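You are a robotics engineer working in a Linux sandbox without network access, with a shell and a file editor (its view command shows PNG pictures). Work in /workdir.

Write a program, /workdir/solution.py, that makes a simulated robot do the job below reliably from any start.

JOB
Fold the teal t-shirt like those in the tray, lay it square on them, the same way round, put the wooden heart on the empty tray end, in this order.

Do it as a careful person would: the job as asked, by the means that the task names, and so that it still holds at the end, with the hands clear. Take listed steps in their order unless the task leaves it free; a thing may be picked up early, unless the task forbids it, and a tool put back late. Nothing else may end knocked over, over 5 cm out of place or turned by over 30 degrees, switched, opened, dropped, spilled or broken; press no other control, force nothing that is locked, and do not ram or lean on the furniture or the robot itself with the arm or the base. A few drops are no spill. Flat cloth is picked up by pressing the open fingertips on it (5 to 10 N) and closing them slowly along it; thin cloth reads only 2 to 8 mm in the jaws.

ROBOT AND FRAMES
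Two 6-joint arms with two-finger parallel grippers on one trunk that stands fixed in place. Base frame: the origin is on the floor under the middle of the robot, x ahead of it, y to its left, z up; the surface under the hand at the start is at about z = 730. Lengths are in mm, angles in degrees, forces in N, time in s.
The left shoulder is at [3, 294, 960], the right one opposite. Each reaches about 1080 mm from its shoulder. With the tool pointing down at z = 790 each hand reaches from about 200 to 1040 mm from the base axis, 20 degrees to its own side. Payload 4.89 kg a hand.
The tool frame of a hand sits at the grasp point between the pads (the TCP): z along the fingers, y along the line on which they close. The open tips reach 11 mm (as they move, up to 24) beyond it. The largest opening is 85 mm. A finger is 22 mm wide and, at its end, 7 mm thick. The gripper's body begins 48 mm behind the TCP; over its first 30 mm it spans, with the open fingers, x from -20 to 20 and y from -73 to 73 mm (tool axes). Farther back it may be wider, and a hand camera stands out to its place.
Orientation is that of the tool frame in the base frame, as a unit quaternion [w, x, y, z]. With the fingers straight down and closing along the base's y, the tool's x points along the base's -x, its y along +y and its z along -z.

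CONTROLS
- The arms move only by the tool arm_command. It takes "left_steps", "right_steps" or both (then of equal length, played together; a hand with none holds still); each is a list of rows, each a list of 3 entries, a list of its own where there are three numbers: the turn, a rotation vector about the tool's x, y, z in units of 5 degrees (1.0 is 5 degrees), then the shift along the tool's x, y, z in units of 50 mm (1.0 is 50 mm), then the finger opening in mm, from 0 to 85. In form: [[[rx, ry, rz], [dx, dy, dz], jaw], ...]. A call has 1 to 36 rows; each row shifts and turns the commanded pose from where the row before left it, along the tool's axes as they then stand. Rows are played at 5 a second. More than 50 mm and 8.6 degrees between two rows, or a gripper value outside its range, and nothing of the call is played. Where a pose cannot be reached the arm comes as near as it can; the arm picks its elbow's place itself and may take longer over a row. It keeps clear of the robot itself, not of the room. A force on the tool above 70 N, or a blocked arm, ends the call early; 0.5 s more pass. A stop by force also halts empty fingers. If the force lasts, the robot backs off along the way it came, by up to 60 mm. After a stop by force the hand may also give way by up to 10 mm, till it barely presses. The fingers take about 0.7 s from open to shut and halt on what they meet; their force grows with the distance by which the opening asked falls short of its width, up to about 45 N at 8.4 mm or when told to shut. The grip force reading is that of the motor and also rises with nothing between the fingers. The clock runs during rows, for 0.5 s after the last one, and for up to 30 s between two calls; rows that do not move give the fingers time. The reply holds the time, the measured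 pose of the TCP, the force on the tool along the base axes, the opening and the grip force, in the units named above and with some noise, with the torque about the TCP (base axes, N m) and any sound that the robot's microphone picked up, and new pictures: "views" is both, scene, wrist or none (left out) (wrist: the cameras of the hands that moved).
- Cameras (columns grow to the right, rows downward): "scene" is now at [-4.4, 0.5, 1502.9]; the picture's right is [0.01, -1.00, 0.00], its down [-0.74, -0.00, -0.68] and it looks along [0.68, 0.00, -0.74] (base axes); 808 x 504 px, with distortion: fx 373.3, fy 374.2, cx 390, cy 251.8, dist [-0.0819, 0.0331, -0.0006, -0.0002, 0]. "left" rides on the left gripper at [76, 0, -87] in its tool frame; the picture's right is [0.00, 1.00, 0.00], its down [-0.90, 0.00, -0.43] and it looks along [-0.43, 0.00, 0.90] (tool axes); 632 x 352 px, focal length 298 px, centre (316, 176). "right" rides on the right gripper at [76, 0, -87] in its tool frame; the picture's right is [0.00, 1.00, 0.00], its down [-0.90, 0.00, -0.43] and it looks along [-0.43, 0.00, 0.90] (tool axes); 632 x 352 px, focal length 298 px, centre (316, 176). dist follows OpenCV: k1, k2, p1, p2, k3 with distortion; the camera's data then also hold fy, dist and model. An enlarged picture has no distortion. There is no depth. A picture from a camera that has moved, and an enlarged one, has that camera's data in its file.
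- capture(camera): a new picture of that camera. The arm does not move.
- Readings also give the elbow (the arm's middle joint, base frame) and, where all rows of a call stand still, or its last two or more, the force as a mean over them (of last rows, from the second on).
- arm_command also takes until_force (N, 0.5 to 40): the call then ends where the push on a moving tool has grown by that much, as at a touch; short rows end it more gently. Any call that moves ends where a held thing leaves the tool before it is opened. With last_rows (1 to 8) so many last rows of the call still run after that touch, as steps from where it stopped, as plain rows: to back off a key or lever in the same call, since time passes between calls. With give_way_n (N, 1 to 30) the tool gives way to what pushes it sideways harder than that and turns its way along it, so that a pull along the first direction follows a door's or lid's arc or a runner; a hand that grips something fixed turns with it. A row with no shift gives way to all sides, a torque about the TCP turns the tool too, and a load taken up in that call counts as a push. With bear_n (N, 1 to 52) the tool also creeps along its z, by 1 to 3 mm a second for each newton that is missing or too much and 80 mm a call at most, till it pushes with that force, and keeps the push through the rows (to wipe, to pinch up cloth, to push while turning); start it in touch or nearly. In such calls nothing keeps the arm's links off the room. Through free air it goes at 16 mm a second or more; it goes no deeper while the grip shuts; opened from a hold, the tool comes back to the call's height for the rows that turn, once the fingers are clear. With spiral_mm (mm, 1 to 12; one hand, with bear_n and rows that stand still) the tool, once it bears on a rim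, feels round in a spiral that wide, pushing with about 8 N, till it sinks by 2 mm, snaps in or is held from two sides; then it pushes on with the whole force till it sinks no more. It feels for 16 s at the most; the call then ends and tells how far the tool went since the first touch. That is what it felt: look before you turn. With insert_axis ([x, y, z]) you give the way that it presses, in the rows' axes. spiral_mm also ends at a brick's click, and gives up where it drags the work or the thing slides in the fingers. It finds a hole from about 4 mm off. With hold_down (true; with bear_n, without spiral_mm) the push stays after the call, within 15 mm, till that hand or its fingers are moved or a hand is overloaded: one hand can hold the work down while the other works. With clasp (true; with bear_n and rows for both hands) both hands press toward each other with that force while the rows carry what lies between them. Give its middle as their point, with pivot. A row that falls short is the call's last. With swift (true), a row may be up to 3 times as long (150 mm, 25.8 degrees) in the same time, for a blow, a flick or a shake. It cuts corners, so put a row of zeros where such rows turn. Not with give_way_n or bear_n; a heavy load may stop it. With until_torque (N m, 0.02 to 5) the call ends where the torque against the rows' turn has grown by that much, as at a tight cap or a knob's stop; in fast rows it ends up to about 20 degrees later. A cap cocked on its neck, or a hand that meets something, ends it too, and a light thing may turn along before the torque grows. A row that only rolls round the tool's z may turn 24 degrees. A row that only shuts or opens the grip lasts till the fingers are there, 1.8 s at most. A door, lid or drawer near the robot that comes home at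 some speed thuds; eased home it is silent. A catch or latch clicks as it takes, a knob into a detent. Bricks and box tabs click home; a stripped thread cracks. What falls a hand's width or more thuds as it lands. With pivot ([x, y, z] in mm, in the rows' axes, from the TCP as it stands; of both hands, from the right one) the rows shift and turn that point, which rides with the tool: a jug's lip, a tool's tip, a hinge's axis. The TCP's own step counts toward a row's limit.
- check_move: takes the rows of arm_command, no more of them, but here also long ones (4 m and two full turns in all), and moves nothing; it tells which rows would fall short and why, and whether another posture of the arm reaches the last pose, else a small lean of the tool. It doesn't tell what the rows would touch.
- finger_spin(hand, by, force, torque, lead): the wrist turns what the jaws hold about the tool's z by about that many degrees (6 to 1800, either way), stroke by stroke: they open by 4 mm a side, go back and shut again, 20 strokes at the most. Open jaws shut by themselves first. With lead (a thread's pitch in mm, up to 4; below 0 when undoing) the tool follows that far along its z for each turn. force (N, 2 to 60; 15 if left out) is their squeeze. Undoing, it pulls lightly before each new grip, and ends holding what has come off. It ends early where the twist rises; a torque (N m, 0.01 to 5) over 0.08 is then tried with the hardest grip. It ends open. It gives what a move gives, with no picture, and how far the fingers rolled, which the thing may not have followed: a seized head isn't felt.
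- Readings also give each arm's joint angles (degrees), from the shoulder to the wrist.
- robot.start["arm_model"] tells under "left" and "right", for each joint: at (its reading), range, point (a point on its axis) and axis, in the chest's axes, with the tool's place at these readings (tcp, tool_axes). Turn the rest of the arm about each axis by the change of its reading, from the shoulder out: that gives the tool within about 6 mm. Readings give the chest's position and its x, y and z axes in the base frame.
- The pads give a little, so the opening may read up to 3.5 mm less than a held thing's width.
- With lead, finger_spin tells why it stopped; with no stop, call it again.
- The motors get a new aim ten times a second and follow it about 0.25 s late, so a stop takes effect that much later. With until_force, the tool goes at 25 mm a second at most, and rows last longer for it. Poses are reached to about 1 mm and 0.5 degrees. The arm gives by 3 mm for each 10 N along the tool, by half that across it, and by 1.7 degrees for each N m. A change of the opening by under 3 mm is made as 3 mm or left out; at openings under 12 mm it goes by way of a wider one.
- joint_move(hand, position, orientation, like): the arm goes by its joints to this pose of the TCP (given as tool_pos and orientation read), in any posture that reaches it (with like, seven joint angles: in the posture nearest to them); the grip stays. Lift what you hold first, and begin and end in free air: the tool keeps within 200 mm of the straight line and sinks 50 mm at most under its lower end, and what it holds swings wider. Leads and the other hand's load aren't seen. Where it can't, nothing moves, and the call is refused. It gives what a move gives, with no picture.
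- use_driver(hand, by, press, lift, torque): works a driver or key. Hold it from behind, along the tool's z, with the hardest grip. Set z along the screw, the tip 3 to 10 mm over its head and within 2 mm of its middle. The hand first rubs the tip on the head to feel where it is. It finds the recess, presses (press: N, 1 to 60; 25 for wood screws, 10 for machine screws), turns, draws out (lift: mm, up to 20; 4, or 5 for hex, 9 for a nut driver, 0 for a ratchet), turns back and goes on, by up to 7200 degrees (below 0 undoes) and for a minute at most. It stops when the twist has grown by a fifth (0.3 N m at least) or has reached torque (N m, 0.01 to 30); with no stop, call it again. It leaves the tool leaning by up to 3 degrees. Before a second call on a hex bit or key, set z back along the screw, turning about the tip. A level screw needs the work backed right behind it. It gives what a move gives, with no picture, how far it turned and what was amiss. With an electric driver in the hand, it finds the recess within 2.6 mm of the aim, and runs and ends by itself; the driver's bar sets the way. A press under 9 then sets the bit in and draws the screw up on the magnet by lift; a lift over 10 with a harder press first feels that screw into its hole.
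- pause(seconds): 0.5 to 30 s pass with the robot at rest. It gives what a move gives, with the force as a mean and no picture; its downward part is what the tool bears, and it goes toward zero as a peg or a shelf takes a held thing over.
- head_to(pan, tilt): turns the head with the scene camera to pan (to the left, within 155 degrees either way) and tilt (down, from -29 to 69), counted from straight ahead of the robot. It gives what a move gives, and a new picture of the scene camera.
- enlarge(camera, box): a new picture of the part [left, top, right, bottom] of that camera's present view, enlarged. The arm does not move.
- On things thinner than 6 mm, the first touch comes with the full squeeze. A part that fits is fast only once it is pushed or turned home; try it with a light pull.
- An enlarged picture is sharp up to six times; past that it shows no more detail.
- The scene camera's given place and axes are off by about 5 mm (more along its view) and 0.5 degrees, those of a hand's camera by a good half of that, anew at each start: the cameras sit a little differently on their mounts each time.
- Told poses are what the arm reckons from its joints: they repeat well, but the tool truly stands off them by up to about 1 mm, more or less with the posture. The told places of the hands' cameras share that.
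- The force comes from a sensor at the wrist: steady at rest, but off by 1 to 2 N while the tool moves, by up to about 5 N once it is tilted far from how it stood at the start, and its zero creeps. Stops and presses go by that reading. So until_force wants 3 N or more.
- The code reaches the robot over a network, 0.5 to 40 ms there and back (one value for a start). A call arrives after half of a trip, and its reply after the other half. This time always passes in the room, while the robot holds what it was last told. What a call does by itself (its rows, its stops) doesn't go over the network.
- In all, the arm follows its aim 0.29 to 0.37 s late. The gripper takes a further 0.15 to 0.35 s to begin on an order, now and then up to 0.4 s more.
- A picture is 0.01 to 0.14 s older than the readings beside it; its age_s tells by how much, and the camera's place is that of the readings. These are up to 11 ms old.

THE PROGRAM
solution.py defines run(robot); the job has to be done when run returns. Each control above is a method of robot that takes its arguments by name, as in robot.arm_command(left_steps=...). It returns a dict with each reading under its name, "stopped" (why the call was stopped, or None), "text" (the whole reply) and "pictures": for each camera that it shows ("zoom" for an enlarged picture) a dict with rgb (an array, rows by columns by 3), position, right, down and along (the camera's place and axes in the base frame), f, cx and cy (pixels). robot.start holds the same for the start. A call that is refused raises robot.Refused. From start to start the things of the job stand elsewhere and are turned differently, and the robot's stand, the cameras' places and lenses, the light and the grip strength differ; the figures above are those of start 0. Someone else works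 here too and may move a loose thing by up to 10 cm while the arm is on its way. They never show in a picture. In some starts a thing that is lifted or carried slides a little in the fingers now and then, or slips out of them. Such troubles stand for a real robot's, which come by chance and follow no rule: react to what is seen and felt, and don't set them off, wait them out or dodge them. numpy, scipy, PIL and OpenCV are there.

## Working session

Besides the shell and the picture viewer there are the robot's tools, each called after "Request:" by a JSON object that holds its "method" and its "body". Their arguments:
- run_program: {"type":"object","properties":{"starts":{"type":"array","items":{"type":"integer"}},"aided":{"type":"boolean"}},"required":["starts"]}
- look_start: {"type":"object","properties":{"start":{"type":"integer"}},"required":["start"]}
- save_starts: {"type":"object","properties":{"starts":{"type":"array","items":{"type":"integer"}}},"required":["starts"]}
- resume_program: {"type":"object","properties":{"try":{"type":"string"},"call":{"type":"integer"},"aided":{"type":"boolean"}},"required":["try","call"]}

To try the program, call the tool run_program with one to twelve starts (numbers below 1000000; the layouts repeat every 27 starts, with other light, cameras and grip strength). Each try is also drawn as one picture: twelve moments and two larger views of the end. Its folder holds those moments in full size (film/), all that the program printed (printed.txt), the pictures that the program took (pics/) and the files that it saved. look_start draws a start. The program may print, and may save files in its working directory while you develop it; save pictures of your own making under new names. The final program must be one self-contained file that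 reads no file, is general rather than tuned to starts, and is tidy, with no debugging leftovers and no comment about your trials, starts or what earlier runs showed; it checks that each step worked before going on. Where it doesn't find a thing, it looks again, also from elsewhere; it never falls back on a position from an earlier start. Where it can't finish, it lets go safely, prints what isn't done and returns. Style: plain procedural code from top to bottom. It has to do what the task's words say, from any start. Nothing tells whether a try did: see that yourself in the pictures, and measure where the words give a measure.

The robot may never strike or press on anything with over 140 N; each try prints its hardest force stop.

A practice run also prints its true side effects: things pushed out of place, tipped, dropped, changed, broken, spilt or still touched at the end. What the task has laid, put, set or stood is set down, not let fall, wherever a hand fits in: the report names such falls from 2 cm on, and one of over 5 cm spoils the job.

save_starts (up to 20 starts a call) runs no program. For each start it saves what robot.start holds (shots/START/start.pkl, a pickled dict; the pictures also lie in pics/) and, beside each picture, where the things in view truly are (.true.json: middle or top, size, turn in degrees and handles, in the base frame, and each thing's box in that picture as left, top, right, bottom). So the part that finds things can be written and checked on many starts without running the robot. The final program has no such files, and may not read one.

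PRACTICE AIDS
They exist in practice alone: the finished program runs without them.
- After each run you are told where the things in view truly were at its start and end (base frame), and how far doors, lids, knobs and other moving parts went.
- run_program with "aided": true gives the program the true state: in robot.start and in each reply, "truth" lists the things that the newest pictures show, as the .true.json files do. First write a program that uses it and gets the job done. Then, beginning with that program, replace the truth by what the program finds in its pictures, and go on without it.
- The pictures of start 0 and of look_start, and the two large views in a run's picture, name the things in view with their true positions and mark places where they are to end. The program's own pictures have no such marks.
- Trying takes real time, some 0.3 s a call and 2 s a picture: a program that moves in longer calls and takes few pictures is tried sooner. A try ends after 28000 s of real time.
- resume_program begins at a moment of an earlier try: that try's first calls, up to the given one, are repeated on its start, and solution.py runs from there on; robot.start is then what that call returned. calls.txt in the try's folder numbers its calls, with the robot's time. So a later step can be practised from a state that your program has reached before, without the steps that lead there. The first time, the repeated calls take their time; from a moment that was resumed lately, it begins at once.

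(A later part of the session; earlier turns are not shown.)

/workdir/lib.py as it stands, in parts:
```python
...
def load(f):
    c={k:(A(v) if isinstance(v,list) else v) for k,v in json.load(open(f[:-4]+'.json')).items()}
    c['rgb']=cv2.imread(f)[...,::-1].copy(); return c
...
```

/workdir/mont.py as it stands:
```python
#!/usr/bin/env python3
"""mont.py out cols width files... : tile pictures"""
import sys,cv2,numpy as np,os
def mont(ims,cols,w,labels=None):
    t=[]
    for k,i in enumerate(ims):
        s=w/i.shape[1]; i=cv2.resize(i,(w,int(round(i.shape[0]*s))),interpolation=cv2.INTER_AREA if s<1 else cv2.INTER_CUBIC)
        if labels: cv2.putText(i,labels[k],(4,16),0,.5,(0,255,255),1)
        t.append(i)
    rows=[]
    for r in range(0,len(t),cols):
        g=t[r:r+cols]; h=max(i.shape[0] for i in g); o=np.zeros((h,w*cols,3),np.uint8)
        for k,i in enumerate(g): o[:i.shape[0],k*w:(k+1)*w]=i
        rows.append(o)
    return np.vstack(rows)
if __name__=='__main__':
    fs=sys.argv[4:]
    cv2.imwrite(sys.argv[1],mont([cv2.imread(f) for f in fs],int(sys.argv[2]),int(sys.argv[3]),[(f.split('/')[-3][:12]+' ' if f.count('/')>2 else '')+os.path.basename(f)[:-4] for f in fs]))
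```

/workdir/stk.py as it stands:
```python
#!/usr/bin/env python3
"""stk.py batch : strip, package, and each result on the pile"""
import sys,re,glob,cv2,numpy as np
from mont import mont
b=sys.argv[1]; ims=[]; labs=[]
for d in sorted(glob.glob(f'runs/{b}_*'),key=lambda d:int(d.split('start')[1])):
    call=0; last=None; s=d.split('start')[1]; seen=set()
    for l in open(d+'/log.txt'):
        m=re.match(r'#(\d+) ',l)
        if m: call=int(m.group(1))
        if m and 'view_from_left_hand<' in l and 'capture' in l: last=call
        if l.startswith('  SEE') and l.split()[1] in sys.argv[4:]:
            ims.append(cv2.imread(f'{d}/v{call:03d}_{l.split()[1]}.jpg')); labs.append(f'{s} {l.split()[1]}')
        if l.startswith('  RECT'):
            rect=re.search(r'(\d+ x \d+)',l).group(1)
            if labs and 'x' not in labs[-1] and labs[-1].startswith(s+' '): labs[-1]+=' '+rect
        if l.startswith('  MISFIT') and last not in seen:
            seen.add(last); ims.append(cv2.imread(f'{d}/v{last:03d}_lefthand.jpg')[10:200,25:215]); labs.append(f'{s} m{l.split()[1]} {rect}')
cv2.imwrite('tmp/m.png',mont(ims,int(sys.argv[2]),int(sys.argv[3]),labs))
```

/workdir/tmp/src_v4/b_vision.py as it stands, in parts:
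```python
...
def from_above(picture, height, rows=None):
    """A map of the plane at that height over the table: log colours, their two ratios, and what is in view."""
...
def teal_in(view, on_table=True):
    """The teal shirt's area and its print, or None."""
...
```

Request:
{"method": "run_program", "body": {"starts": [28,30,31,32,33,34,35,36,40,51,52,53], "aided": true}}

```text
start 28: the program ran to its end; ended at 399 s after 232 calls; force stops 0; side effects: none; picture: runs/024_start28/film.png
truly, at the start (base frame, mm): teal t-shirt middle [632.0, -300.0, 763.0], its own corners (two of the hem, then the upper outer ends) [[564.0, -233.0, 732.0], [741.0, -245.0, 735.0], [700.0, -308.0, 731.0], [610.0, -299.0, 731.0]], the middle of its top edge [692.0, -329.0, 732.0], 18% lying open; wooden heart middle [789.0, -288.0, 739.0], turned -173.0 degrees; empty tray end top [527.0, 434.0, 734.0], turned -103.0 degrees
truly, at the end (base frame, mm): teal t-shirt middle [686.0, 389.0, 790.0], its own corners (two of the hem, then the upper outer ends) [[766.0, 398.0, 777.0], [744.0, 330.0, 783.0], [679.0, 323.0, 785.0], [731.0, 418.0, 784.0]], the middle of its top edge [803.0, 349.0, 777.0], 29% lying open; wooden heart middle [517.0, 447.0, 743.0], turned -117.0 degrees; empty tray end top [524.0, 437.0, 734.0], turned -104.0 degrees
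truly, parts that move: ceiling light switch rocker turns from -7 (shut) to 7 (open) degrees: -7 at the start, -7 to -7 on the way, -7 at the end

start 30: the program ran to its end; ended at 495 s after 273 calls; force stops 0; side effects: none; picture: runs/024_start30/film.png
truly, at the start (base frame, mm): teal t-shirt middle [708.0, -404.0, 763.0], its own corners (two of the hem, then the upper outer ends) [[650.0, -329.0, 732.0], [823.0, -365.0, 735.0], [775.0, -422.0, 731.0], [687.0, -400.0, 731.0]], the middle of its top edge [764.0, -441.0, 732.0], 18% lying open; wooden heart middle [912.0, -408.0, 739.0], turned 152.0 degrees; empty tray end top [674.0, 342.0, 734.0], turned -78.0 degrees; gift tray middle [796.0, 368.0, 738.0], turned -78.0 degrees
truly, at the end (base frame, mm): teal t-shirt middle [839.0, 377.0, 792.0], its own corners (two of the hem, then the upper outer ends) [[928.0, 418.0, 784.0], [927.0, 344.0, 793.0], [914.0, 347.0, 799.0], [860.0, 399.0, 793.0]], the middle of its top edge [934.0, 409.0, 783.0], 26% lying open; wooden heart middle [672.0, 346.0, 743.0], turned -137.0 degrees; empty tray end top [674.0, 345.0, 734.0], turned -77.0 degrees

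start 31: the program ran to its end; ended at 290 s after 172 calls; force stops 0; side effects: none; picture: runs/024_start31/film.png
truly, at the start (base frame, mm): teal t-shirt middle [634.0, -352.0, 763.0], its own corners (two of the hem, then the upper outer ends) [[572.0, -281.0, 732.0], [747.0, -307.0, 735.0], [701.0, -366.0, 731.0], [612.0, -349.0, 731.0]], the middle of its top edge [692.0, -386.0, 732.0], 18% lying open; wooden heart middle [962.0, -385.0, 739.0], turned 34.0 degrees; empty tray end top [686.0, 427.0, 734.0], turned -107.0 degrees
truly, at the end (base frame, mm): teal t-shirt middle [838.0, 365.0, 790.0], its own corners (two of the hem, then the upper outer ends) [[928.0, 372.0, 783.0], [909.0, 311.0, 786.0], [837.0, 299.0, 787.0], [879.0, 390.0, 792.0]], the middle of its top edge [941.0, 316.0, 777.0], 27% lying open; wooden heart middle [696.0, 424.0, 743.0], turned 47.0 degrees; empty tray end top [687.0, 427.0, 734.0], turned -108.0 degrees

start 32: the program ran to its end; ended at 361 s after 228 calls; force stops 0; side effects: none; picture: runs/024_start32/film.png
truly, at the start (base frame, mm): teal t-shirt middle [662.0, -310.0, 763.0], its own corners (two of the hem, then the upper outer ends) [[594.0, -244.0, 732.0], [770.0, -254.0, 735.0], [730.0, -317.0, 731.0], [640.0, -309.0, 731.0]], the middle of its top edge [723.0, -338.0, 732.0], 18% lying open; wooden heart middle [887.0, -326.0, 739.0], turned -15.0 degrees; empty tray end top [631.0, 433.0, 734.0], turned -93.0 degrees
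truly, at the end (base frame, mm): teal t-shirt middle [794.0, 410.0, 791.0], its own corners (two of the hem, then the upper outer ends) [[878.0, 452.0, 779.0], [874.0, 384.0, 784.0], [821.0, 343.0, 791.0], [815.0, 469.0, 787.0]], the middle of its top edge [914.0, 416.0, 777.0], 26% lying open; wooden heart middle [623.0, 427.0, 743.0], turned 11.0 degrees; empty tray end top [634.0, 429.0, 734.0], turned -94.0 degrees

start 33: the program ran to its end; ended at 297 s after 203 calls; force stops 0; side effects: none; picture: runs/024_start33/film.png
truly, at the start (base frame, mm): teal t-shirt middle [641.0, -301.0, 763.0], its own corners (two of the hem, then the upper outer ends) [[548.0, -281.0, 732.0], [703.0, -197.0, 735.0], [703.0, -271.0, 731.0], [622.0, -311.0, 731.0]], the middle of its top edge [708.0, -293.0, 732.0], 18% lying open; wooden heart middle [822.0, -398.0, 739.0], turned -16.0 degrees; empty tray end top [604.0, 376.0, 734.0], turned -72.0 degrees
truly, at the end (base frame, mm): teal t-shirt middle [769.0, 415.0, 791.0], its own corners (two of the hem, then the upper outer ends) [[839.0, 480.0, 782.0], [829.0, 415.0, 795.0], [806.0, 377.0, 791.0], [768.0, 463.0, 785.0]], the middle of its top edge [878.0, 458.0, 776.0], 28% lying open; wooden heart middle [611.0, 373.0, 743.0], turned 47.0 degrees; empty tray end top [604.0, 373.0, 734.0], turned -72.0 degrees
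truly, parts that move: ceiling light switch rocker turns from -7 (shut) to 7 (open) degrees: -7 at the start, -7 to -7 on the way, -7 at the end

start 34: the program ran to its end; ended at 390 s after 224 calls; force stops 0; side effects: none; picture: runs/024_start34/film.png
truly, at the start (base frame, mm): teal t-shirt middle [595.0, -366.0, 763.0], its own corners (two of the hem, then the upper outer ends) [[543.0, -287.0, 732.0], [713.0, -335.0, 735.0], [660.0, -388.0, 731.0], [575.0, -360.0, 731.0]], the middle of its top edge [649.0, -407.0, 732.0], 19% lying open; wooden heart middle [935.0, -370.0, 739.0], turned -175.0 degrees; empty tray end top [609.0, 391.0, 734.0], turned -100.0 degrees
truly, at the end (base frame, mm): teal t-shirt middle [769.0, 340.0, 792.0], its own corners (two of the hem, then the upper outer ends) [[861.0, 360.0, 784.0], [835.0, 272.0, 785.0], [798.0, 286.0, 800.0], [788.0, 376.0, 795.0]], the middle of its top edge [875.0, 308.0, 777.0], 27% lying open; wooden heart middle [618.0, 385.0, 743.0], turned -161.0 degrees; empty tray end top [611.0, 386.0, 734.0], turned -101.0 degrees

start 35: the program ran to its end; ended at 311 s after 182 calls; force stops 0; side effects: none; picture: runs/024_start35/film.png
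truly, at the start (base frame, mm): teal t-shirt middle [670.0, -368.0, 763.0], its own corners (two of the hem, then the upper outer ends) [[589.0, -319.0, 732.0], [763.0, -290.0, 735.0], [738.0, -360.0, 731.0], [649.0, -372.0, 731.0]], the middle of its top edge [736.0, -382.0, 732.0], 19% lying open; wooden heart middle [908.0, -304.0, 739.0], turned 133.0 degrees; empty tray end top [640.0, 382.0, 734.0], turned -92.0 degrees; folded purple t-shirt middle [814.0, 370.0, 765.0], turned -91.0 degrees; gift tray middle [764.0, 377.0, 738.0], turned -92.0 degrees
truly, at the end (base frame, mm): teal t-shirt middle [789.0, 367.0, 791.0], its own corners (two of the hem, then the upper outer ends) [[863.0, 403.0, 783.0], [834.0, 350.0, 791.0], [834.0, 309.0, 777.0], [807.0, 392.0, 794.0]], the middle of its top edge [911.0, 382.0, 777.0], 27% lying open; wooden heart middle [640.0, 390.0, 743.0], turned 162.0 degrees; empty tray end top [634.0, 383.0, 734.0], turned -93.0 degrees

start 36: the program ran to its end; ended at 511 s after 289 calls; force stops 0; side effects: none; picture: runs/024_start36/film.png
truly, at the start (base frame, mm): teal t-shirt middle [572.0, -428.0, 763.0], its own corners (two of the hem, then the upper outer ends) [[492.0, -378.0, 732.0], [666.0, -351.0, 735.0], [640.0, -421.0, 731.0], [551.0, -432.0, 731.0]], the middle of its top edge [638.0, -444.0, 732.0], 18% lying open; wooden heart middle [816.0, -322.0, 739.0], turned 22.0 degrees; empty tray end top [637.0, 329.0, 734.0], turned -69.0 degrees
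truly, at the end (base frame, mm): teal t-shirt middle [774.0, 383.0, 793.0], its own corners (two of the hem, then the upper outer ends) [[828.0, 467.0, 788.0], [842.0, 382.0, 783.0], [788.0, 410.0, 783.0], [785.0, 456.0, 792.0]], the middle of its top edge [890.0, 415.0, 777.0], 28% lying open; wooden heart middle [647.0, 338.0, 743.0], turned 51.0 degrees; empty tray end top [626.0, 326.0, 734.0], turned -68.0 degrees
truly, parts that move: ceiling light switch rocker turns from -7 (shut) to 7 (open) degrees: -7 at the start, -7 to -7 on the way, -7 at the end

start 40: the program ran to its end; ended at 348 s after 204 calls; force stops 0; side effects: none; picture: runs/024_start40/film.png
truly, at the start (base frame, mm): teal t-shirt middle [576.0, -175.0, 763.0], its own corners (two of the hem, then the upper outer ends) [[501.0, -118.0, 732.0], [677.0, -107.0, 735.0], [645.0, -175.0, 731.0], [555.0, -177.0, 731.0]], the middle of its top edge [640.0, -196.0, 732.0], 18% lying open; wooden heart middle [749.0, -183.0, 739.0], turned 114.0 degrees; empty tray end top [528.0, 649.0, 734.0], turned -98.0 degrees; folded purple t-shirt middle [701.0, 622.0, 765.0], turned -96.0 degrees; gift tray middle [652.0, 633.0, 738.0], turned -98.0 degrees; folded yellow t-shirt middle [711.0, 619.0, 744.0], turned -99.0 degrees
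truly, at the end (base frame, mm): teal t-shirt middle [684.0, 623.0, 791.0], its own corners (two of the hem, then the upper outer ends) [[746.0, 641.0, 781.0], [749.0, 589.0, 782.0], [723.0, 661.0, 808.0], [697.0, 634.0, 791.0]], the middle of its top edge [810.0, 606.0, 777.0], 29% lying open; wooden heart middle [535.0, 649.0, 743.0], turned -158.0 degrees; empty tray end top [526.0, 649.0, 734.0], turned -98.0 degrees
truly, parts that move: ceiling light switch rocker turns from -7 (shut) to 7 (open) degrees: -7 at the start, -7 to -7 on the way, -7 at the end

start 51: the program ran to its end; ended at 340 s after 196 calls; force stops 0; side effects: none; picture: runs/024_start51/film.png
truly, at the start (base frame, mm): teal t-shirt middle [624.0, -357.0, 763.0], its own corners (two of the hem, then the upper outer ends) [[548.0, -300.0, 732.0], [725.0, -288.0, 735.0], [693.0, -356.0, 731.0], [603.0, -359.0, 731.0]], the middle of its top edge [688.0, -378.0, 732.0], 18% lying open; wooden heart middle [916.0, -290.0, 739.0], turned 152.0 degrees; empty tray end top [677.0, 422.0, 734.0], turned -93.0 degrees
truly, at the end (base frame, mm): teal t-shirt middle [838.0, 414.0, 791.0], its own corners (two of the hem, then the upper outer ends) [[928.0, 460.0, 780.0], [910.0, 385.0, 793.0], [895.0, 364.0, 794.0], [873.0, 444.0, 787.0]], the middle of its top edge [956.0, 410.0, 781.0], 27% lying open; wooden heart middle [674.0, 431.0, 743.0], turned -107.0 degrees; empty tray end top [673.0, 425.0, 734.0], turned -93.0 degrees
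truly, parts that move: ceiling light switch rocker turns from -7 (shut) to 7 (open) degrees: -7 at the start, -7 to -7 on the way, -7 at the end

start 52: the program ran to its end; ended at 332 s after 210 calls; force stops 0; side effects: none; picture: runs/024_start52/film.png
truly, at the start (base frame, mm): teal t-shirt middle [548.0, -358.0, 763.0], its own corners (two of the hem, then the upper outer ends) [[485.0, -287.0, 732.0], [660.0, -312.0, 735.0], [615.0, -371.0, 731.0], [527.0, -356.0, 731.0]], the middle of its top edge [606.0, -392.0, 732.0], 18% lying open; wooden heart middle [741.0, -274.0, 739.0], turned -15.0 degrees; empty tray end top [505.0, 447.0, 734.0], turned -104.0 degrees; folded purple t-shirt middle [673.0, 400.0, 765.0], turned -103.0 degrees
truly, at the end (base frame, mm): teal t-shirt middle [655.0, 399.0, 791.0], its own corners (two of the hem, then the upper outer ends) [[748.0, 419.0, 780.0], [733.0, 368.0, 784.0], [681.0, 320.0, 781.0], [701.0, 427.0, 791.0]], the middle of its top edge [766.0, 369.0, 777.0], 27% lying open; wooden heart middle [515.0, 448.0, 743.0], turned 15.0 degrees; empty tray end top [504.0, 448.0, 734.0], turned -105.0 degrees
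truly, parts that move: ceiling light switch rocker turns from -7 (shut) to 7 (open) degrees: -7 at the start, -7 to -7 on the way, -7 at the end

start 53: the program ran to its end; ended at 386 s after 228 calls; force stops 0; side effects: none; picture: runs/024_start53/film.png
truly, at the start (base frame, mm): teal t-shirt middle [615.0, -368.0, 763.0], its own corners (two of the hem, then the upper outer ends) [[540.0, -311.0, 732.0], [716.0, -300.0, 735.0], [684.0, -367.0, 731.0], [594.0, -369.0, 731.0]], the middle of its top edge [679.0, -389.0, 732.0], 18% lying open; wooden heart middle [934.0, -317.0, 739.0], turned -166.0 degrees; empty tray end top [740.0, 387.0, 734.0], turned -71.0 degrees
truly, at the end (base frame, mm): teal t-shirt middle [891.0, 423.0, 789.0], its own corners (two of the hem, then the upper outer ends) [[960.0, 498.0, 777.0], [975.0, 417.0, 785.0], [946.0, 355.0, 777.0], [953.0, 420.0, 802.0]], the middle of its top edge [1011.0, 463.0, 777.0], 29% lying open; wooden heart middle [747.0, 384.0, 743.0], turned -131.0 degrees; empty tray end top [741.0, 384.0, 734.0], turned -71.0 degrees
truly, parts that move: ceiling light switch rocker turns from -7 (shut) to 7 (open) degrees: -7 at the start, -7 to -7 on the way, -7 at the end
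```

```bash
cd /workdir; for s in 28 30 31 32 33 34 35 36 40 51 52 53; do echo "== $s"; grep -hE "Trying|again|Done|Stopped|MISFIT|Traceback" runs/024_start$s/log.txt | cut -c1-140; grep -h TRUTH runs/024_start$s/log.txt | tail -n 5 | grep -o "'size.\{0,40\}" | tail -1; done; python3 stk.py 024 9 205 pinch_hem stack
```

```text
== 28
  MISFIT 19.2
  MISFIT 19.2
Done.
== 30
  MISFIT 21.9
  MISFIT 12.8
Done.
== 31
  MISFIT 13.1
  MISFIT 13.1
Done.
== 32
  MISFIT 16.3
  MISFIT 16.3
Done.
== 33
Spreading out again: the shirt is no longer where it was seen
Spreading out again: the shirt is no longer where it was seen
Spreading out again: the shirt is no longer where it was seen
Spreading out again: the right hand has no hold of the shirt
Spreading out again: the shirt is no longer where it was seen
Spreading out again: the shirt is no longer where it was seen
  MISFIT 9.9
  MISFIT 9.9
Done.
== 34
  MISFIT 20.0
  MISFIT 20.0
Trying again: a move was stopped: stopped in row 16 (right hand): the held thing left the tool; the commanded pose is now the measured one
Done.
== 35
  MISFIT 18.9
  MISFIT 18.9
Done.
== 36
  MISFIT 15.8
  MISFIT 15.8
Done.
== 40
  MISFIT 17.5
  MISFIT 17.5
Trying again: a move was stopped: stopped in row 11 (right hand): the held thing left the tool; the commanded pose is now the measured one
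Stopped: the wooden heart is nowhere to be seen. Not done: slide the tray back.
== 51
  MISFIT 11.5
  MISFIT 11.5
Done.
== 52
  MISFIT 13.8
  MISFIT 13.8
Trying again: a move was stopped: stopped in row 17 (right hand): the held thing left the tool; the commanded pose is now the measured one
Done.
== 53
  MISFIT 19.3
  MISFIT 19.3
Trying again: a move was stopped: stopped in row 23 (right hand): the held thing left the tool; the commanded pose is now the measured one
Done.
```

View /workdir/tmp/m.png

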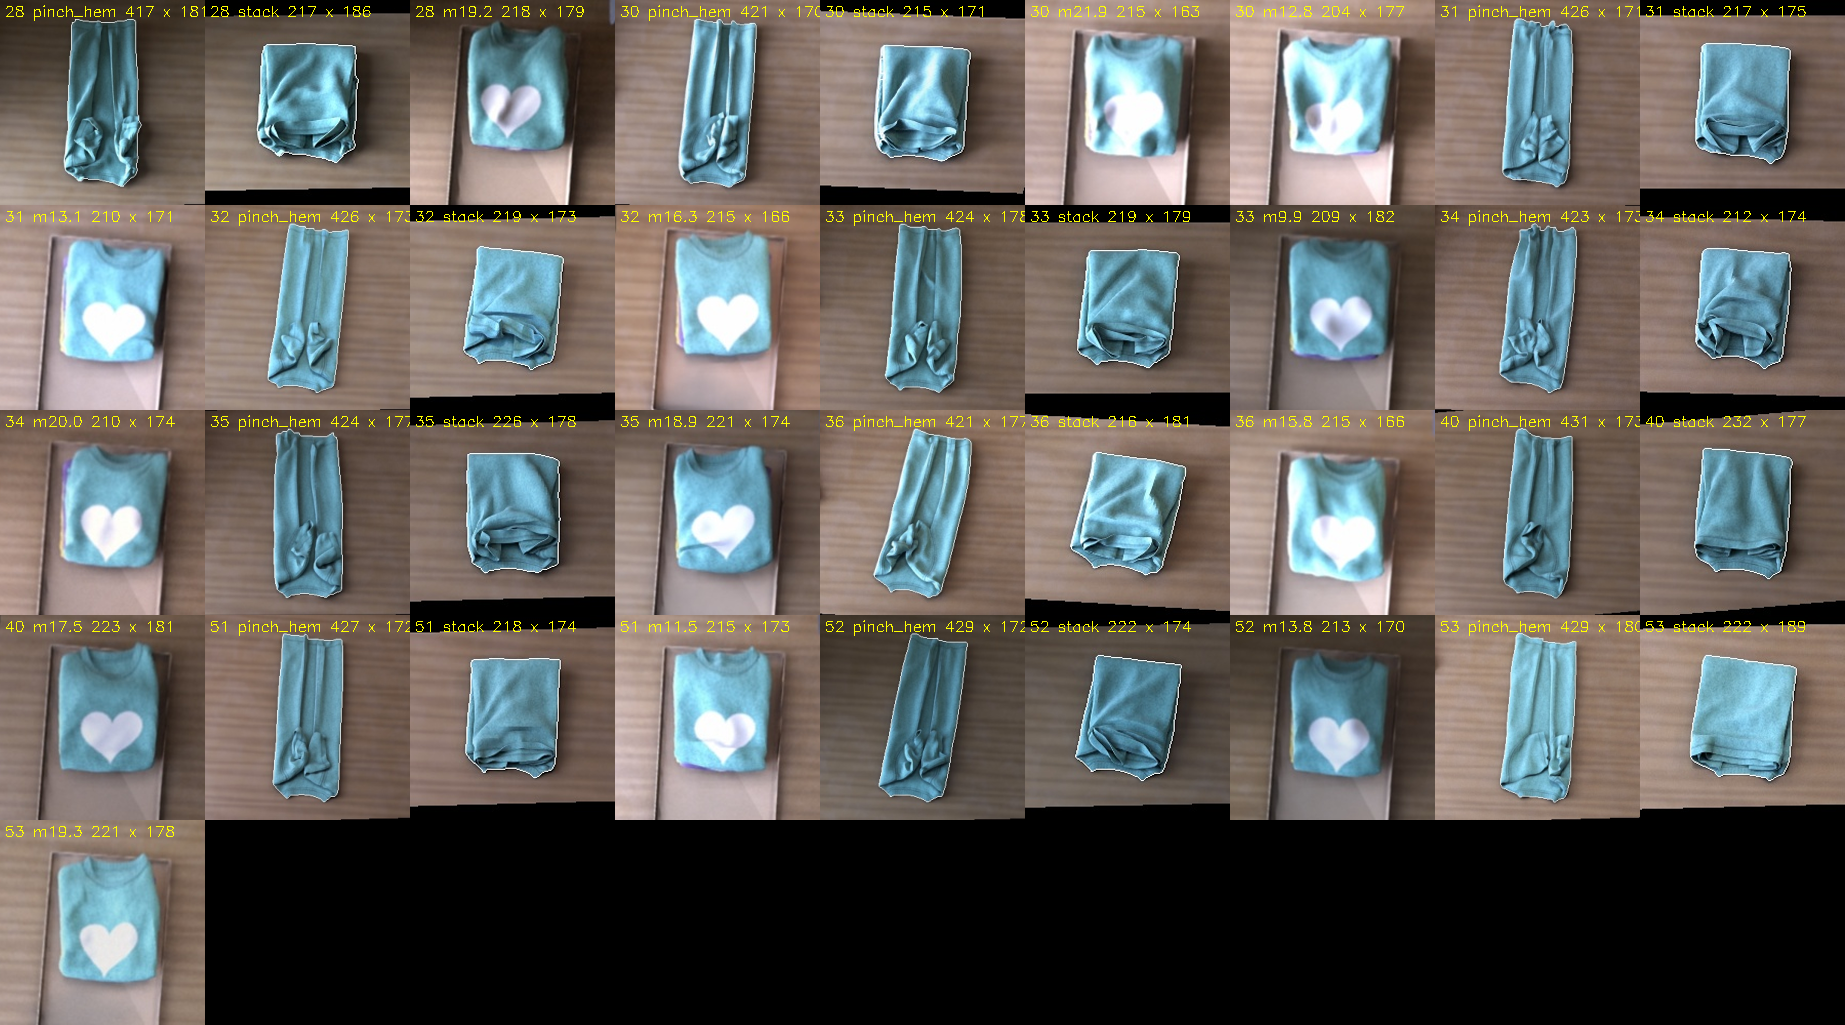

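```bash
cd /workdir; tail -n 32 runs/024_start40/log.txt | cut -c1-170; grep BENCH runs/024_start40/log.txt; ls runs/024_start40/pics | tail -n 16; grep -nE "SEE|OFFSET|again|PLAN" runs/024_start33/log.txt | head -n 50 | cut -c1-150; python3 mont.py tmp/m.png 3 600 $(ls runs/024_start40/pics/*_scene.png | tail -n 9)
```

```text
#180 go<travel<park t=313 |r [ 325. -498. 1074.] F[-0. -1.  1.] w58.1  
#181 search<see_heart<_ t=313 capture 
  HEART [422. 279.]
#182 go<travel<view_from_left_hand t=315 |l [ 403.  268. 1174.] F[ 0. -1.  0.] w85.2  
#183 view_from_left_hand<_<<lambda> t=315 capture 
  TRUTH {'name': 'teal t-shirt', 'centre': [560.0, 263.0, 791.0], 'corners': [[461.0, 347.0, 794.0], [467.0, 177.0, 789.0], [685.0, 179.0, 792.0], [674.0, 348.0, 780.0]],
  TRAY [530. 268.] -4.5 guess [528. 268.] -4.5
#184 go<travel<slide_tray t=317 |l [426. 150. 881.] F[ 0. -0.  0.] w40.3  
#185 go<slide_tray<move_tray t=319 |l [426. 150. 783.] F[-0. -0.  0.] w40.1  
#186 go<slide_tray<move_tray t=320 |l [426. 151. 761.] F[ 0. -0.  1.] w40.1  
#187 set_jaws<slide_tray<move_tray t=322 |l [426. 151. 761.] F[-0.  1.  1.] w3.1  
#188 go<slide_tray<move_tray t=323 |l [430. 164. 761.] F[ 0. -1.  0.] w3.1  
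#189 go<slide_tray<move_tray t=328 |l [545. 521. 761.] F[-1. -4.  3.] w3.1  
#190 set_jaws<slide_tray<move_tray t=330 |l [545. 521. 760.] F[ 0. -0.  0.] w30.0  
#191 go<slide_tray<move_tray t=331 |l [544. 521. 870.] F[-0. -1.  0.] w30.0  
#192 go<travel<view_from_left_hand t=333 |l [ 531.  632. 1175.] F[ 0. -0. -0.] w85.2  
#193 view_from_left_hand<_<<lambda> t=333 capture 
  TRUTH {'name': 'teal t-shirt', 'centre': [684.0, 623.0, 791.0], 'corners': [[586.0, 543.0, 789.0], [804.0, 532.0, 792.0], [804.0, 701.0, 780.0], [591.0, 713.0, 794.0]],
  TRAY [654. 630.] -8.0 guess [656. 632.] -7.5
#194 go<travel<park t=335 |l [ 331.  583. 1074.] F[ 0. -0.  0.] w85.2  
#195 search<see_heart<_ t=335 capture 
#196 search<see_heart<_ t=336 head_to 
#197 search<see_heart<_ t=337 head_to 
#198 search<see_heart<_ t=339 head_to 
#199 search<see_heart<_ t=340 head_to 
#200 search<see_heart<_ t=342 head_to 
#201 search<see_heart<_ t=344 head_to 
Stopped: the wooden heart is nowhere to be seen. Not done: slide the tray back.
#202 set_jaws<release<let_go t=346 |l [ 331.  583. 1074.] F[ 0. -0.  1.] w40.1 |r [ 325. -499. 1075.] F[0. 1. 1.] w40.1  
#203 go<release<let_go t=347 |l [ 330.  582. 1129.] F[ 0. -0.  0.] w40.1 |r [ 325. -499. 1131.] F[-0. -0. -1.] w40.1  
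#204 go<travel<park t=348 |l [ 330.  582. 1074.] F[ 0. -0.  0.] w40.1 |r [ 331. -500. 1074.] F[ 0. -0.  2.] w40.1  
real 1610.4392561912537
  BENCH {'near': np.float64(198.0), 'right': np.float64(-268.0), 'tray': (array([665., 646.]), array([ 1., -0.])), 'left': np.float64(497.90652094019424), 'middle': array([574.,   7.]), 'collar': array([-1.,  0.]), 'open': array([420.,  72.])}
220_left.json
220_left.png
222_scene.json
222_scene.png
223_scene.json
223_scene.png
224_scene.json
224_scene.png
225_scene.json
225_scene.png
226_scene.json
226_scene.png
227_scene.json
227_scene.png
228_scene.json
228_scene.png
14:  SEE spread_out area 0.28 white 0 [ 230. -504.]
17:  OFFSET [ 218. -432.] [0. 0.] 1.000
18:Spreading out again: the shirt is no longer where it was seen
24:  SEE spread_out area 0.29 white 0 [ 235. -502.]
27:  OFFSET [ 293. -543.] [0. 0.] 1.000
28:Spreading out again: the shirt is no longer where it was seen
34:  SEE spread_out area 0.31 white 0 [ 237. -517.]
37:  OFFSET [ 293. -544.] [0. 0.] 1.000
38:Spreading out again: the shirt is no longer where it was seen
44:  SEE spread_out area 0.27 white 0 [ 230. -504.]
47:  OFFSET [ 218. -432.] [-26. -22.] 0.007
51:Spreading out again: the right hand has no hold of the shirt
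58:  SEE spread_out area 0.30 white 0 [ 233. -523.]
61:  OFFSET [ 285. -545.] [0. 0.] 1.000
62:Spreading out again: the shirt is no longer where it was seen
68:  SEE spread_out area 0.29 white 0 [ 234. -509.]
71:  OFFSET [ 291. -544.] [0. 0.] 1.000
72:Spreading out again: the shirt is no longer where it was seen
78:  SEE spread_out area 0.22 white 0 [ 645. -306.]
81:  OFFSET [ 546. -301.] [-4.  2.] 0.016
92:  SEE unravel area 0.30 white 0 [ 520. -136.]
95:  OFFSET [568.  47.] [2. 4.] 0.016
102:  SEE unravel area 0.37 white 0 [ 489. -247.]
105:  OFFSET [536. -57.] [0. 2.] 0.019
118:  SEE spread_out area 0.73 white 0 [ 525. -133.]
122:  PLAN plan_final_lay hem [ 661. -272.  666.   -1.] (False,) 57
125:  OFFSET [684.  -1.] [-2.  2.] 0.024
127:  OFFSET [ 679. -272.] [0. 2.] 0.013
139:  SEE spread_out area 0.92 white 0 [577. -57.]
148:  SEE pinch_side area 0.93 white 0 [577. -57.]
151:  OFFSET [ 474. -240.] [-6.  6.] 0.014
153:  OFFSET [ 756. -222.] [0. 0.] 0.016
163:  SEE pinch_side area 0.74 white 0 [575. -17.]
166:  OFFSET [492. 120.] [0. 4.] 0.007
168:  OFFSET [772.  64.] [0. 4.] 0.012
178:  SEE pinch_hem area 0.52 white 0 [571. -67.]
182:  OFFSET [404.  -3.] [2. 4.] 0.013
184:  OFFSET [ 397. -119.] [4. 2.] 0.011
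188:  OFFSET [764. -27.] [-2.  4.] 0.014
190:  OFFSET [ 757. -143.] [6. 2.] 0.010
200:  SEE stack area 0.27 white 0 [475. -67.]
228:  SEE pick_up_folded area 0.27 white 0 [475. -67.]
233:  OFFSET [583. -16.] [-4.  8.] 0.011
235:  OFFSET [ 572. -136.] [-4.  0.] 0.008
```

View /workdir/tmp/m.png

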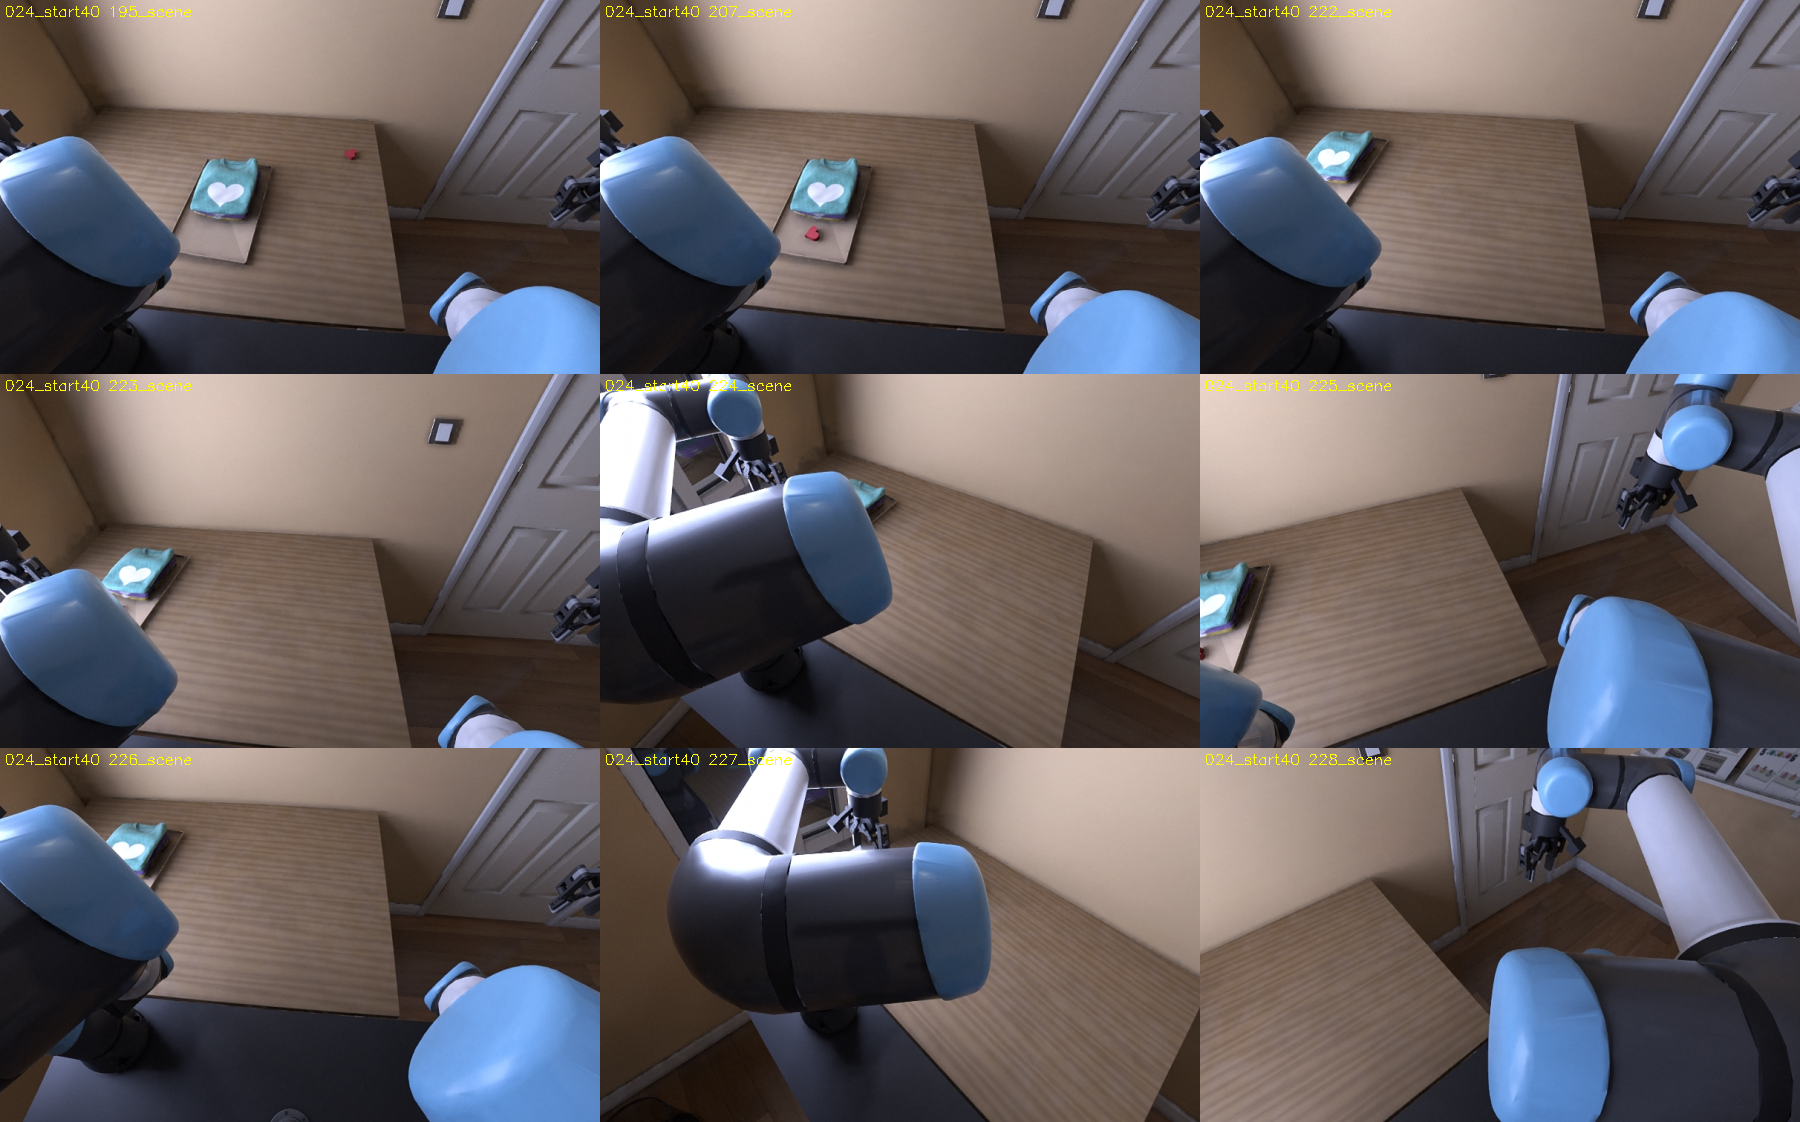

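```bash
cd /workdir; head -n 20 runs/024_start33/log.txt | cut -c1-250; ls runs/024_start33/pics | head -n 40 | tr '\n' ' '; python3 mont.py tmp/m.png 3 600 $(ls runs/024_start33/pics/*.png | head -n 10) $(ls runs/024_start33/v*.jpg | head -n 2)
```

```text
#1 go<travel<park t=2 |l [ 330.  499. 1074.] F[-0.  0. -0.] w85.2 |r [ 330. -500. 1073.] F[ 0.  0. -0.] w85.2  
#2 survey<_<<lambda> t=3 head_to 
#3 search<survey<_ t=3 capture 
#4 survey<_<<lambda> t=4 head_to 
#5 search<survey<_ t=4 capture 
  RECT [752. 409.] 21.8 210 x 175 beyond [7. 9.]
  TRAY [723. 409.] 17.8 guess [717. 395.] 21.8
#6 survey<_<<lambda> t=6 head_to 
  BENCH {'near': np.float64(192.0), 'right': np.float64(-572.0), 'tray': (array([723., 409.]), array([1., 0.])), 'left': np.float64(232.03885720645275), 'middle': array([574., -58.]), 'collar': array([-1.,  0.]), 'open': array([ 420., -108.])}
#7 search<see_heart<_ t=6 capture 
  HEART [ 820. -395.]
#8 search<see_shirt<_ t=6 capture 
#9 see_shirt<_<<lambda> t=6 enlarge 
  SEE spread_out area 0.28 white 0 [ 230. -504.]
#10 go<travel<look_closely t=9 |r [ 226. -442.  880.] F[0. 0. 0.] w40.8  
#11 look_closely<pinch<unravel t=9 capture 
  OFFSET [ 218. -432.] [0. 0.] 1.000
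Spreading out again: the shirt is no longer where it was seen
#12 set_jaws<release<let_go t=10 |l [ 329.  500. 1074.] F[-0. -0.  0.] w40.5 |r [ 226. -442.  880.] F[0. 0. 0.] w40.8  
#13 go<release<let_go t=11 |l [ 330.  500. 1129.] F[-0. -0. -0.] w40.5 |r [ 244. -465.  927.] F[ 0.  0. -0.] w40.8  
000_left.json 000_left.png 000_right.json 000_right.png 000_scene.json 000_scene.png 002_scene.json 002_scene.png 003_scene.json 003_scene.png 004_scene.json 004_scene.png 005_scene.json 005_scene.png 006_scene.json 006_scene.png 007_scene.json 007_scene.png 008_scene.json 008_scene.png 009_zoom.json 009_zoom.png 011_right.json 011_right.png 016_scene.json 016_scene.png 017_zoom.json 017_zoom.png 019_right.json 019_right.png 024_scene.json 024_scene.png 025_zoom.json 025_zoom.png 027_right.json 027_right.png 031_scene.json 031_scene.png 032_zoom.json 032_zoom.png 
```

View /workdir/tmp/m.png

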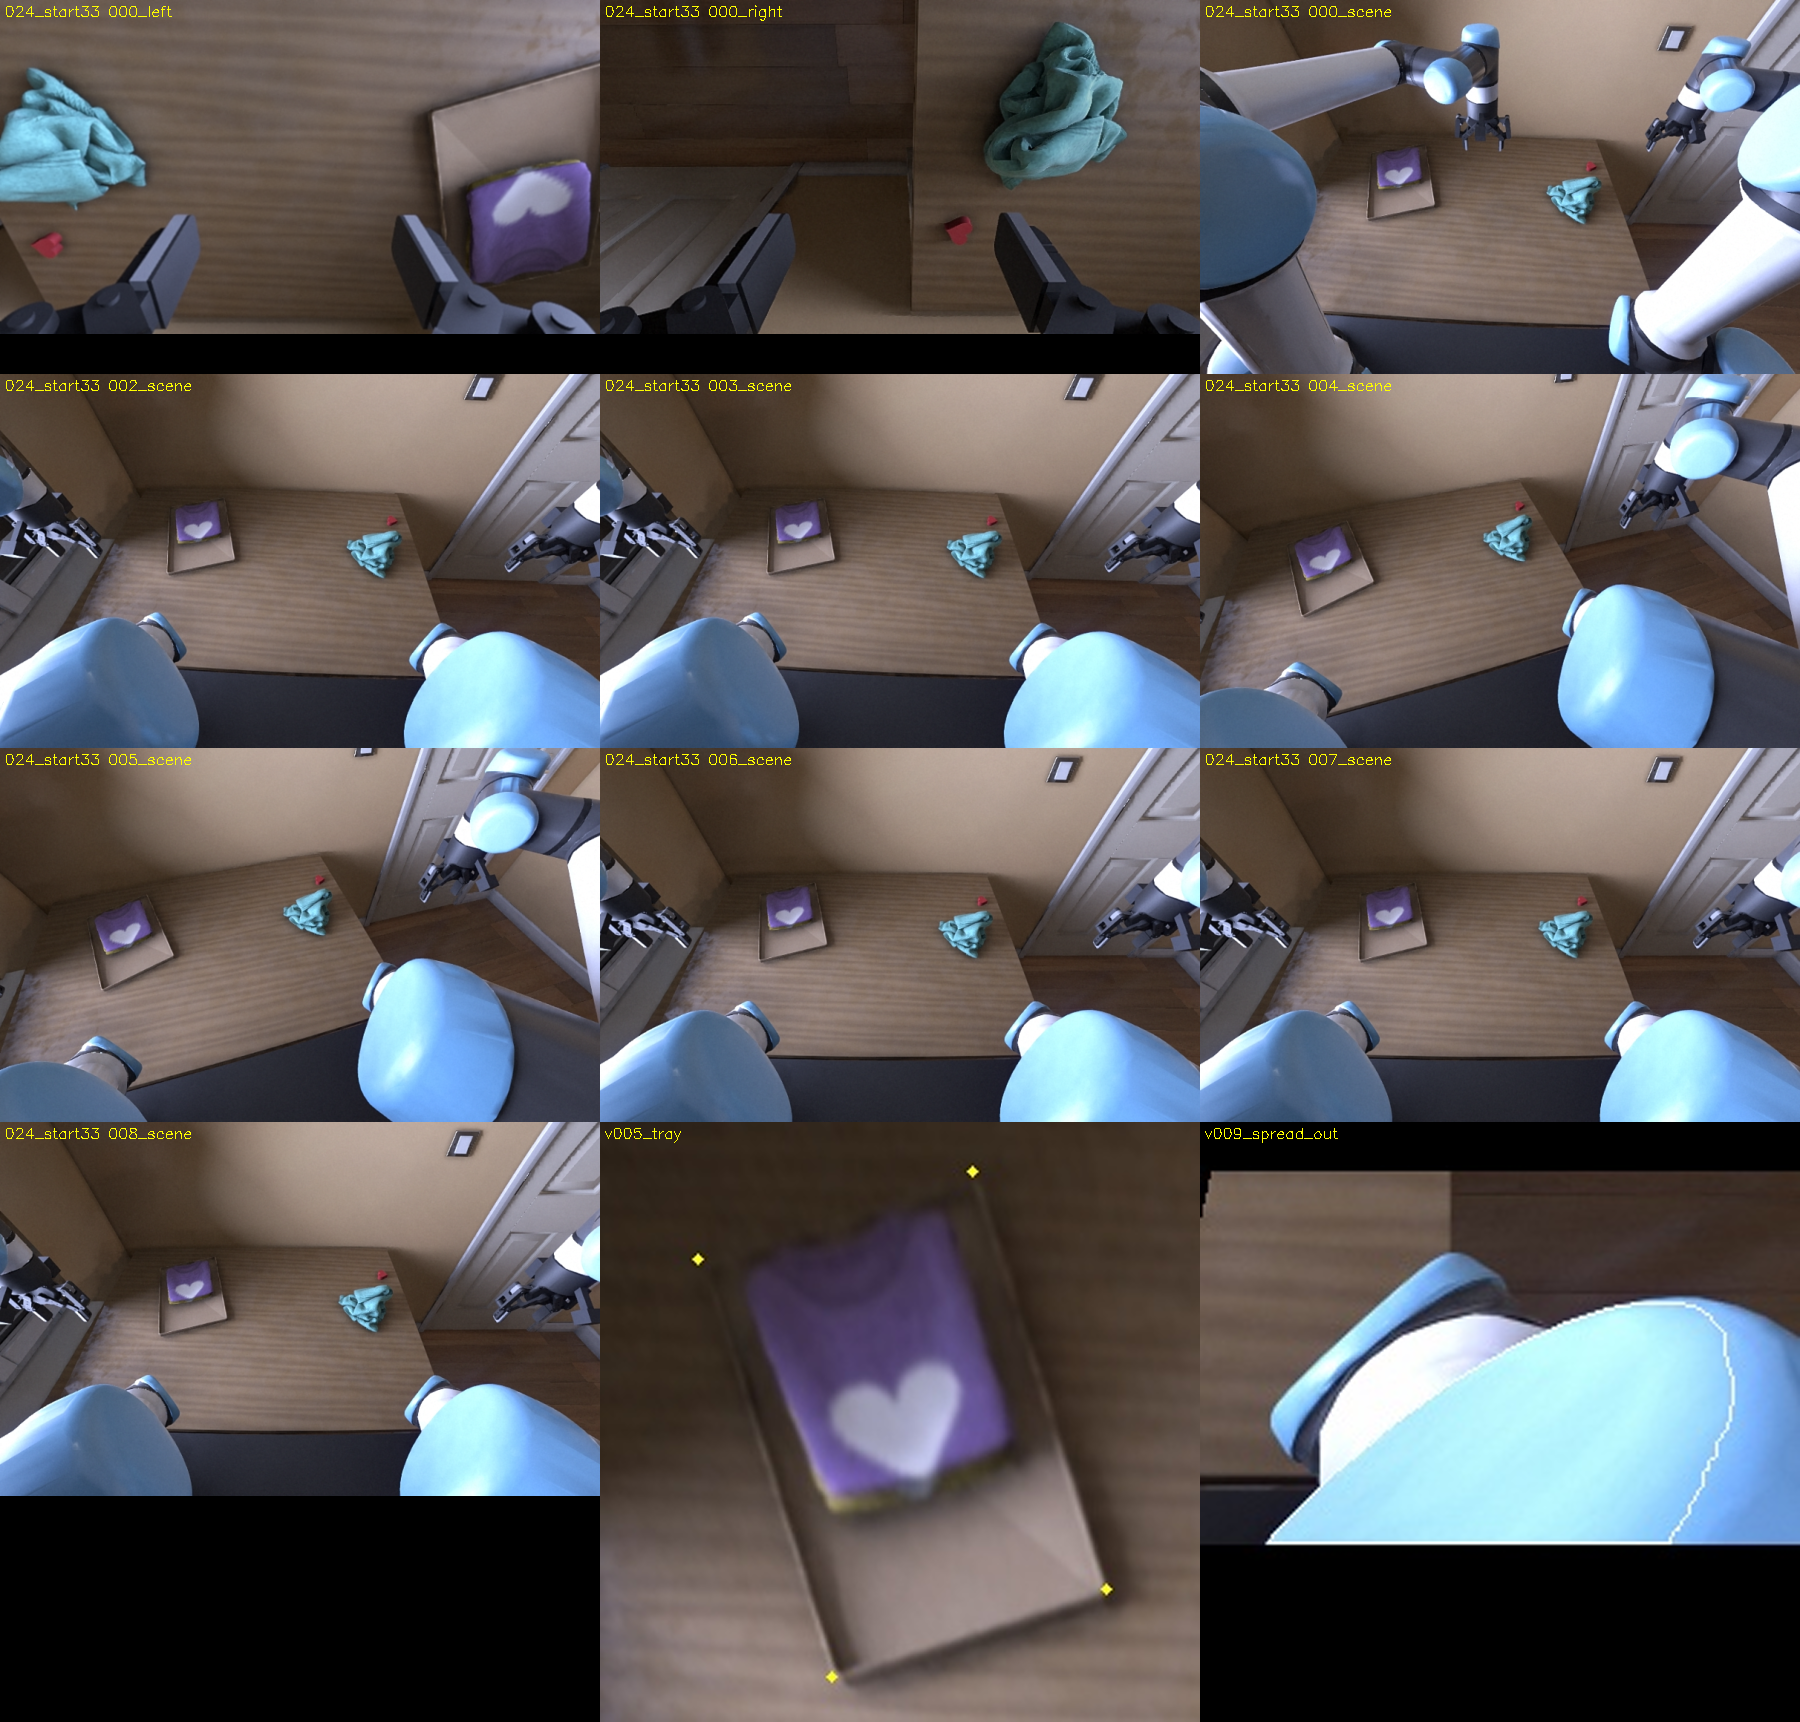

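```bash
cd /workdir; ls shots | wc -l; cat > tmp/t13.py <<'E'
exec(open('/workdir/tmp/t8.py').read().split("if __name__")[0])
import collections
res=[]
for d in sorted(glob.glob('runs/02[34]_*')+glob.glob('runs/01[45]_*')):
    zs=sorted(glob.glob(d+'/pics/*_zoom.png')); out=[]
    for z in zs[::2]:
        v=from_above(lib.load(z),5); r=teal_in(v)
        if r is None: continue
        c=r[0]&~cv2.dilate(r[1].astype(np.uint8),np.ones((7,7))).astype(bool)
        b=np.exp(v['logs'][...,2][c])-4
        out.append(((b>248).mean(),np.median(b)))
    out=np.array(out); print(d[5:],'sat max %.2f'%out[:,0].max(),'medB max %.0f'%out[:,1].max(),np.round(out[:,0],2)[out[:,0]>0.01])
E
time python3 tmp/t13.py
```

```text
31
014_start0 sat max 0.19 medB max 221 [0. 0. 0. 0. 0. 0. 0. 0. 0. 0. 0. 0. 0. 0. 0. 0. 0. 0. 0.]
014_start1 sat max 0.01 medB max 159 []
014_start10 sat max 0.11 medB max 190 [0. 0. 0. 0. 0. 0. 0. 0. 0. 0. 0. 0. 0. 0. 0. 0. 0. 0. 0. 0. 0.]
014_start12 sat max 0.02 medB max 159 [0. 0. 0.]
014_start13 sat max 0.02 medB max 151 [0.]
014_start2 sat max 0.00 medB max 182 []
014_start20 sat max 0.03 medB max 207 [0. 0. 0. 0. 0. 0. 0. 0. 0.]
014_start21 sat max 0.01 medB max 170 []
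014_start4 sat max 0.05 medB max 172 [0.]
014_start5 sat max 0.05 medB max 200 [0. 0. 0. 0. 0. 0. 0. 0. 0.]
014_start7 sat max 0.09 medB max 187 [0. 0. 0. 0.]
014_start9 sat max 0.01 medB max 171 [0.]
015_start0 sat max 0.16 medB max 200 [0. 0. 0. 0. 0. 0. 0. 0.]
015_start1 sat max 0.00 medB max 151 []
015_start10 sat max 0.03 medB max 178 [0. 0. 0. 0. 0. 0.]
015_start12 sat max 0.01 medB max 159 []
015_start13 sat max 0.01 medB max 148 [0.]
015_start2 sat max 0.01 medB max 186 []
015_start20 sat max 0.03 medB max 195 [0. 0.]
015_start21 sat max 0.00 medB max 154 []
015_start4 sat max 0.05 medB max 200 [0. 0. 0. 0. 0.]
015_start5 sat max 0.02 medB max 184 [0.]
015_start7 sat max 0.09 medB max 177 [0. 0. 0.]
015_start9 sat max 0.00 medB max 157 []
023_start10 sat max 0.03 medB max 178 [0. 0. 0. 0.]
023_start11 sat max 0.00 medB max 151 []
023_start12 sat max 0.21 medB max 152 [0. 0.]
023_start14 sat max 0.00 medB max 172 []
023_start15 sat max 0.00 medB max 143 []
023_start16 sat max 0.00 medB max 172 []
023_start17 sat max 0.13 medB max 193 [0. 0. 0. 0. 0.]
023_start18 sat max 0.14 medB max 205 [0. 0. 0. 0. 0. 0. 0.]
023_start19 sat max 0.01 medB max 182 []
023_start2 sat max 0.01 medB max 181 []
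023_start22 sat max 0.00 medB max 175 []
023_start23 sat max 0.00 medB max 165 []
024_start28 sat max 0.10 medB max 167 [0. 0. 0. 0. 0. 0. 0.]
024_start30 sat max 0.23 medB max 208 [0. 0. 0. 0. 0. 0. 0. 0. 0.]
024_start31 sat max 0.01 medB max 191 [0. 0. 0.]
024_start32 sat max 0.13 medB max 203 [0. 0. 0. 0. 0.]
024_start33 sat max 0.99 medB max 255 [1. 1. 1. 0. 0. 0. 0. 0.]
024_start34 sat max 0.01 medB max 178 []
024_start35 sat max 0.00 medB max 160 []
024_start36 sat max 0.37 medB max 226 [0. 0. 0. 0. 0. 0. 0. 0. 0.]
024_start40 sat max 0.01 medB max 165 [0.]
024_start51 sat max 0.00 medB max 174 []
024_start52 sat max 0.00 medB max 141 []
024_start53 sat max 0.04 medB max 215 [0. 0. 0. 0. 0.]
real	1m49.949s
user	1m38.402s
sys	0m7.903s
```

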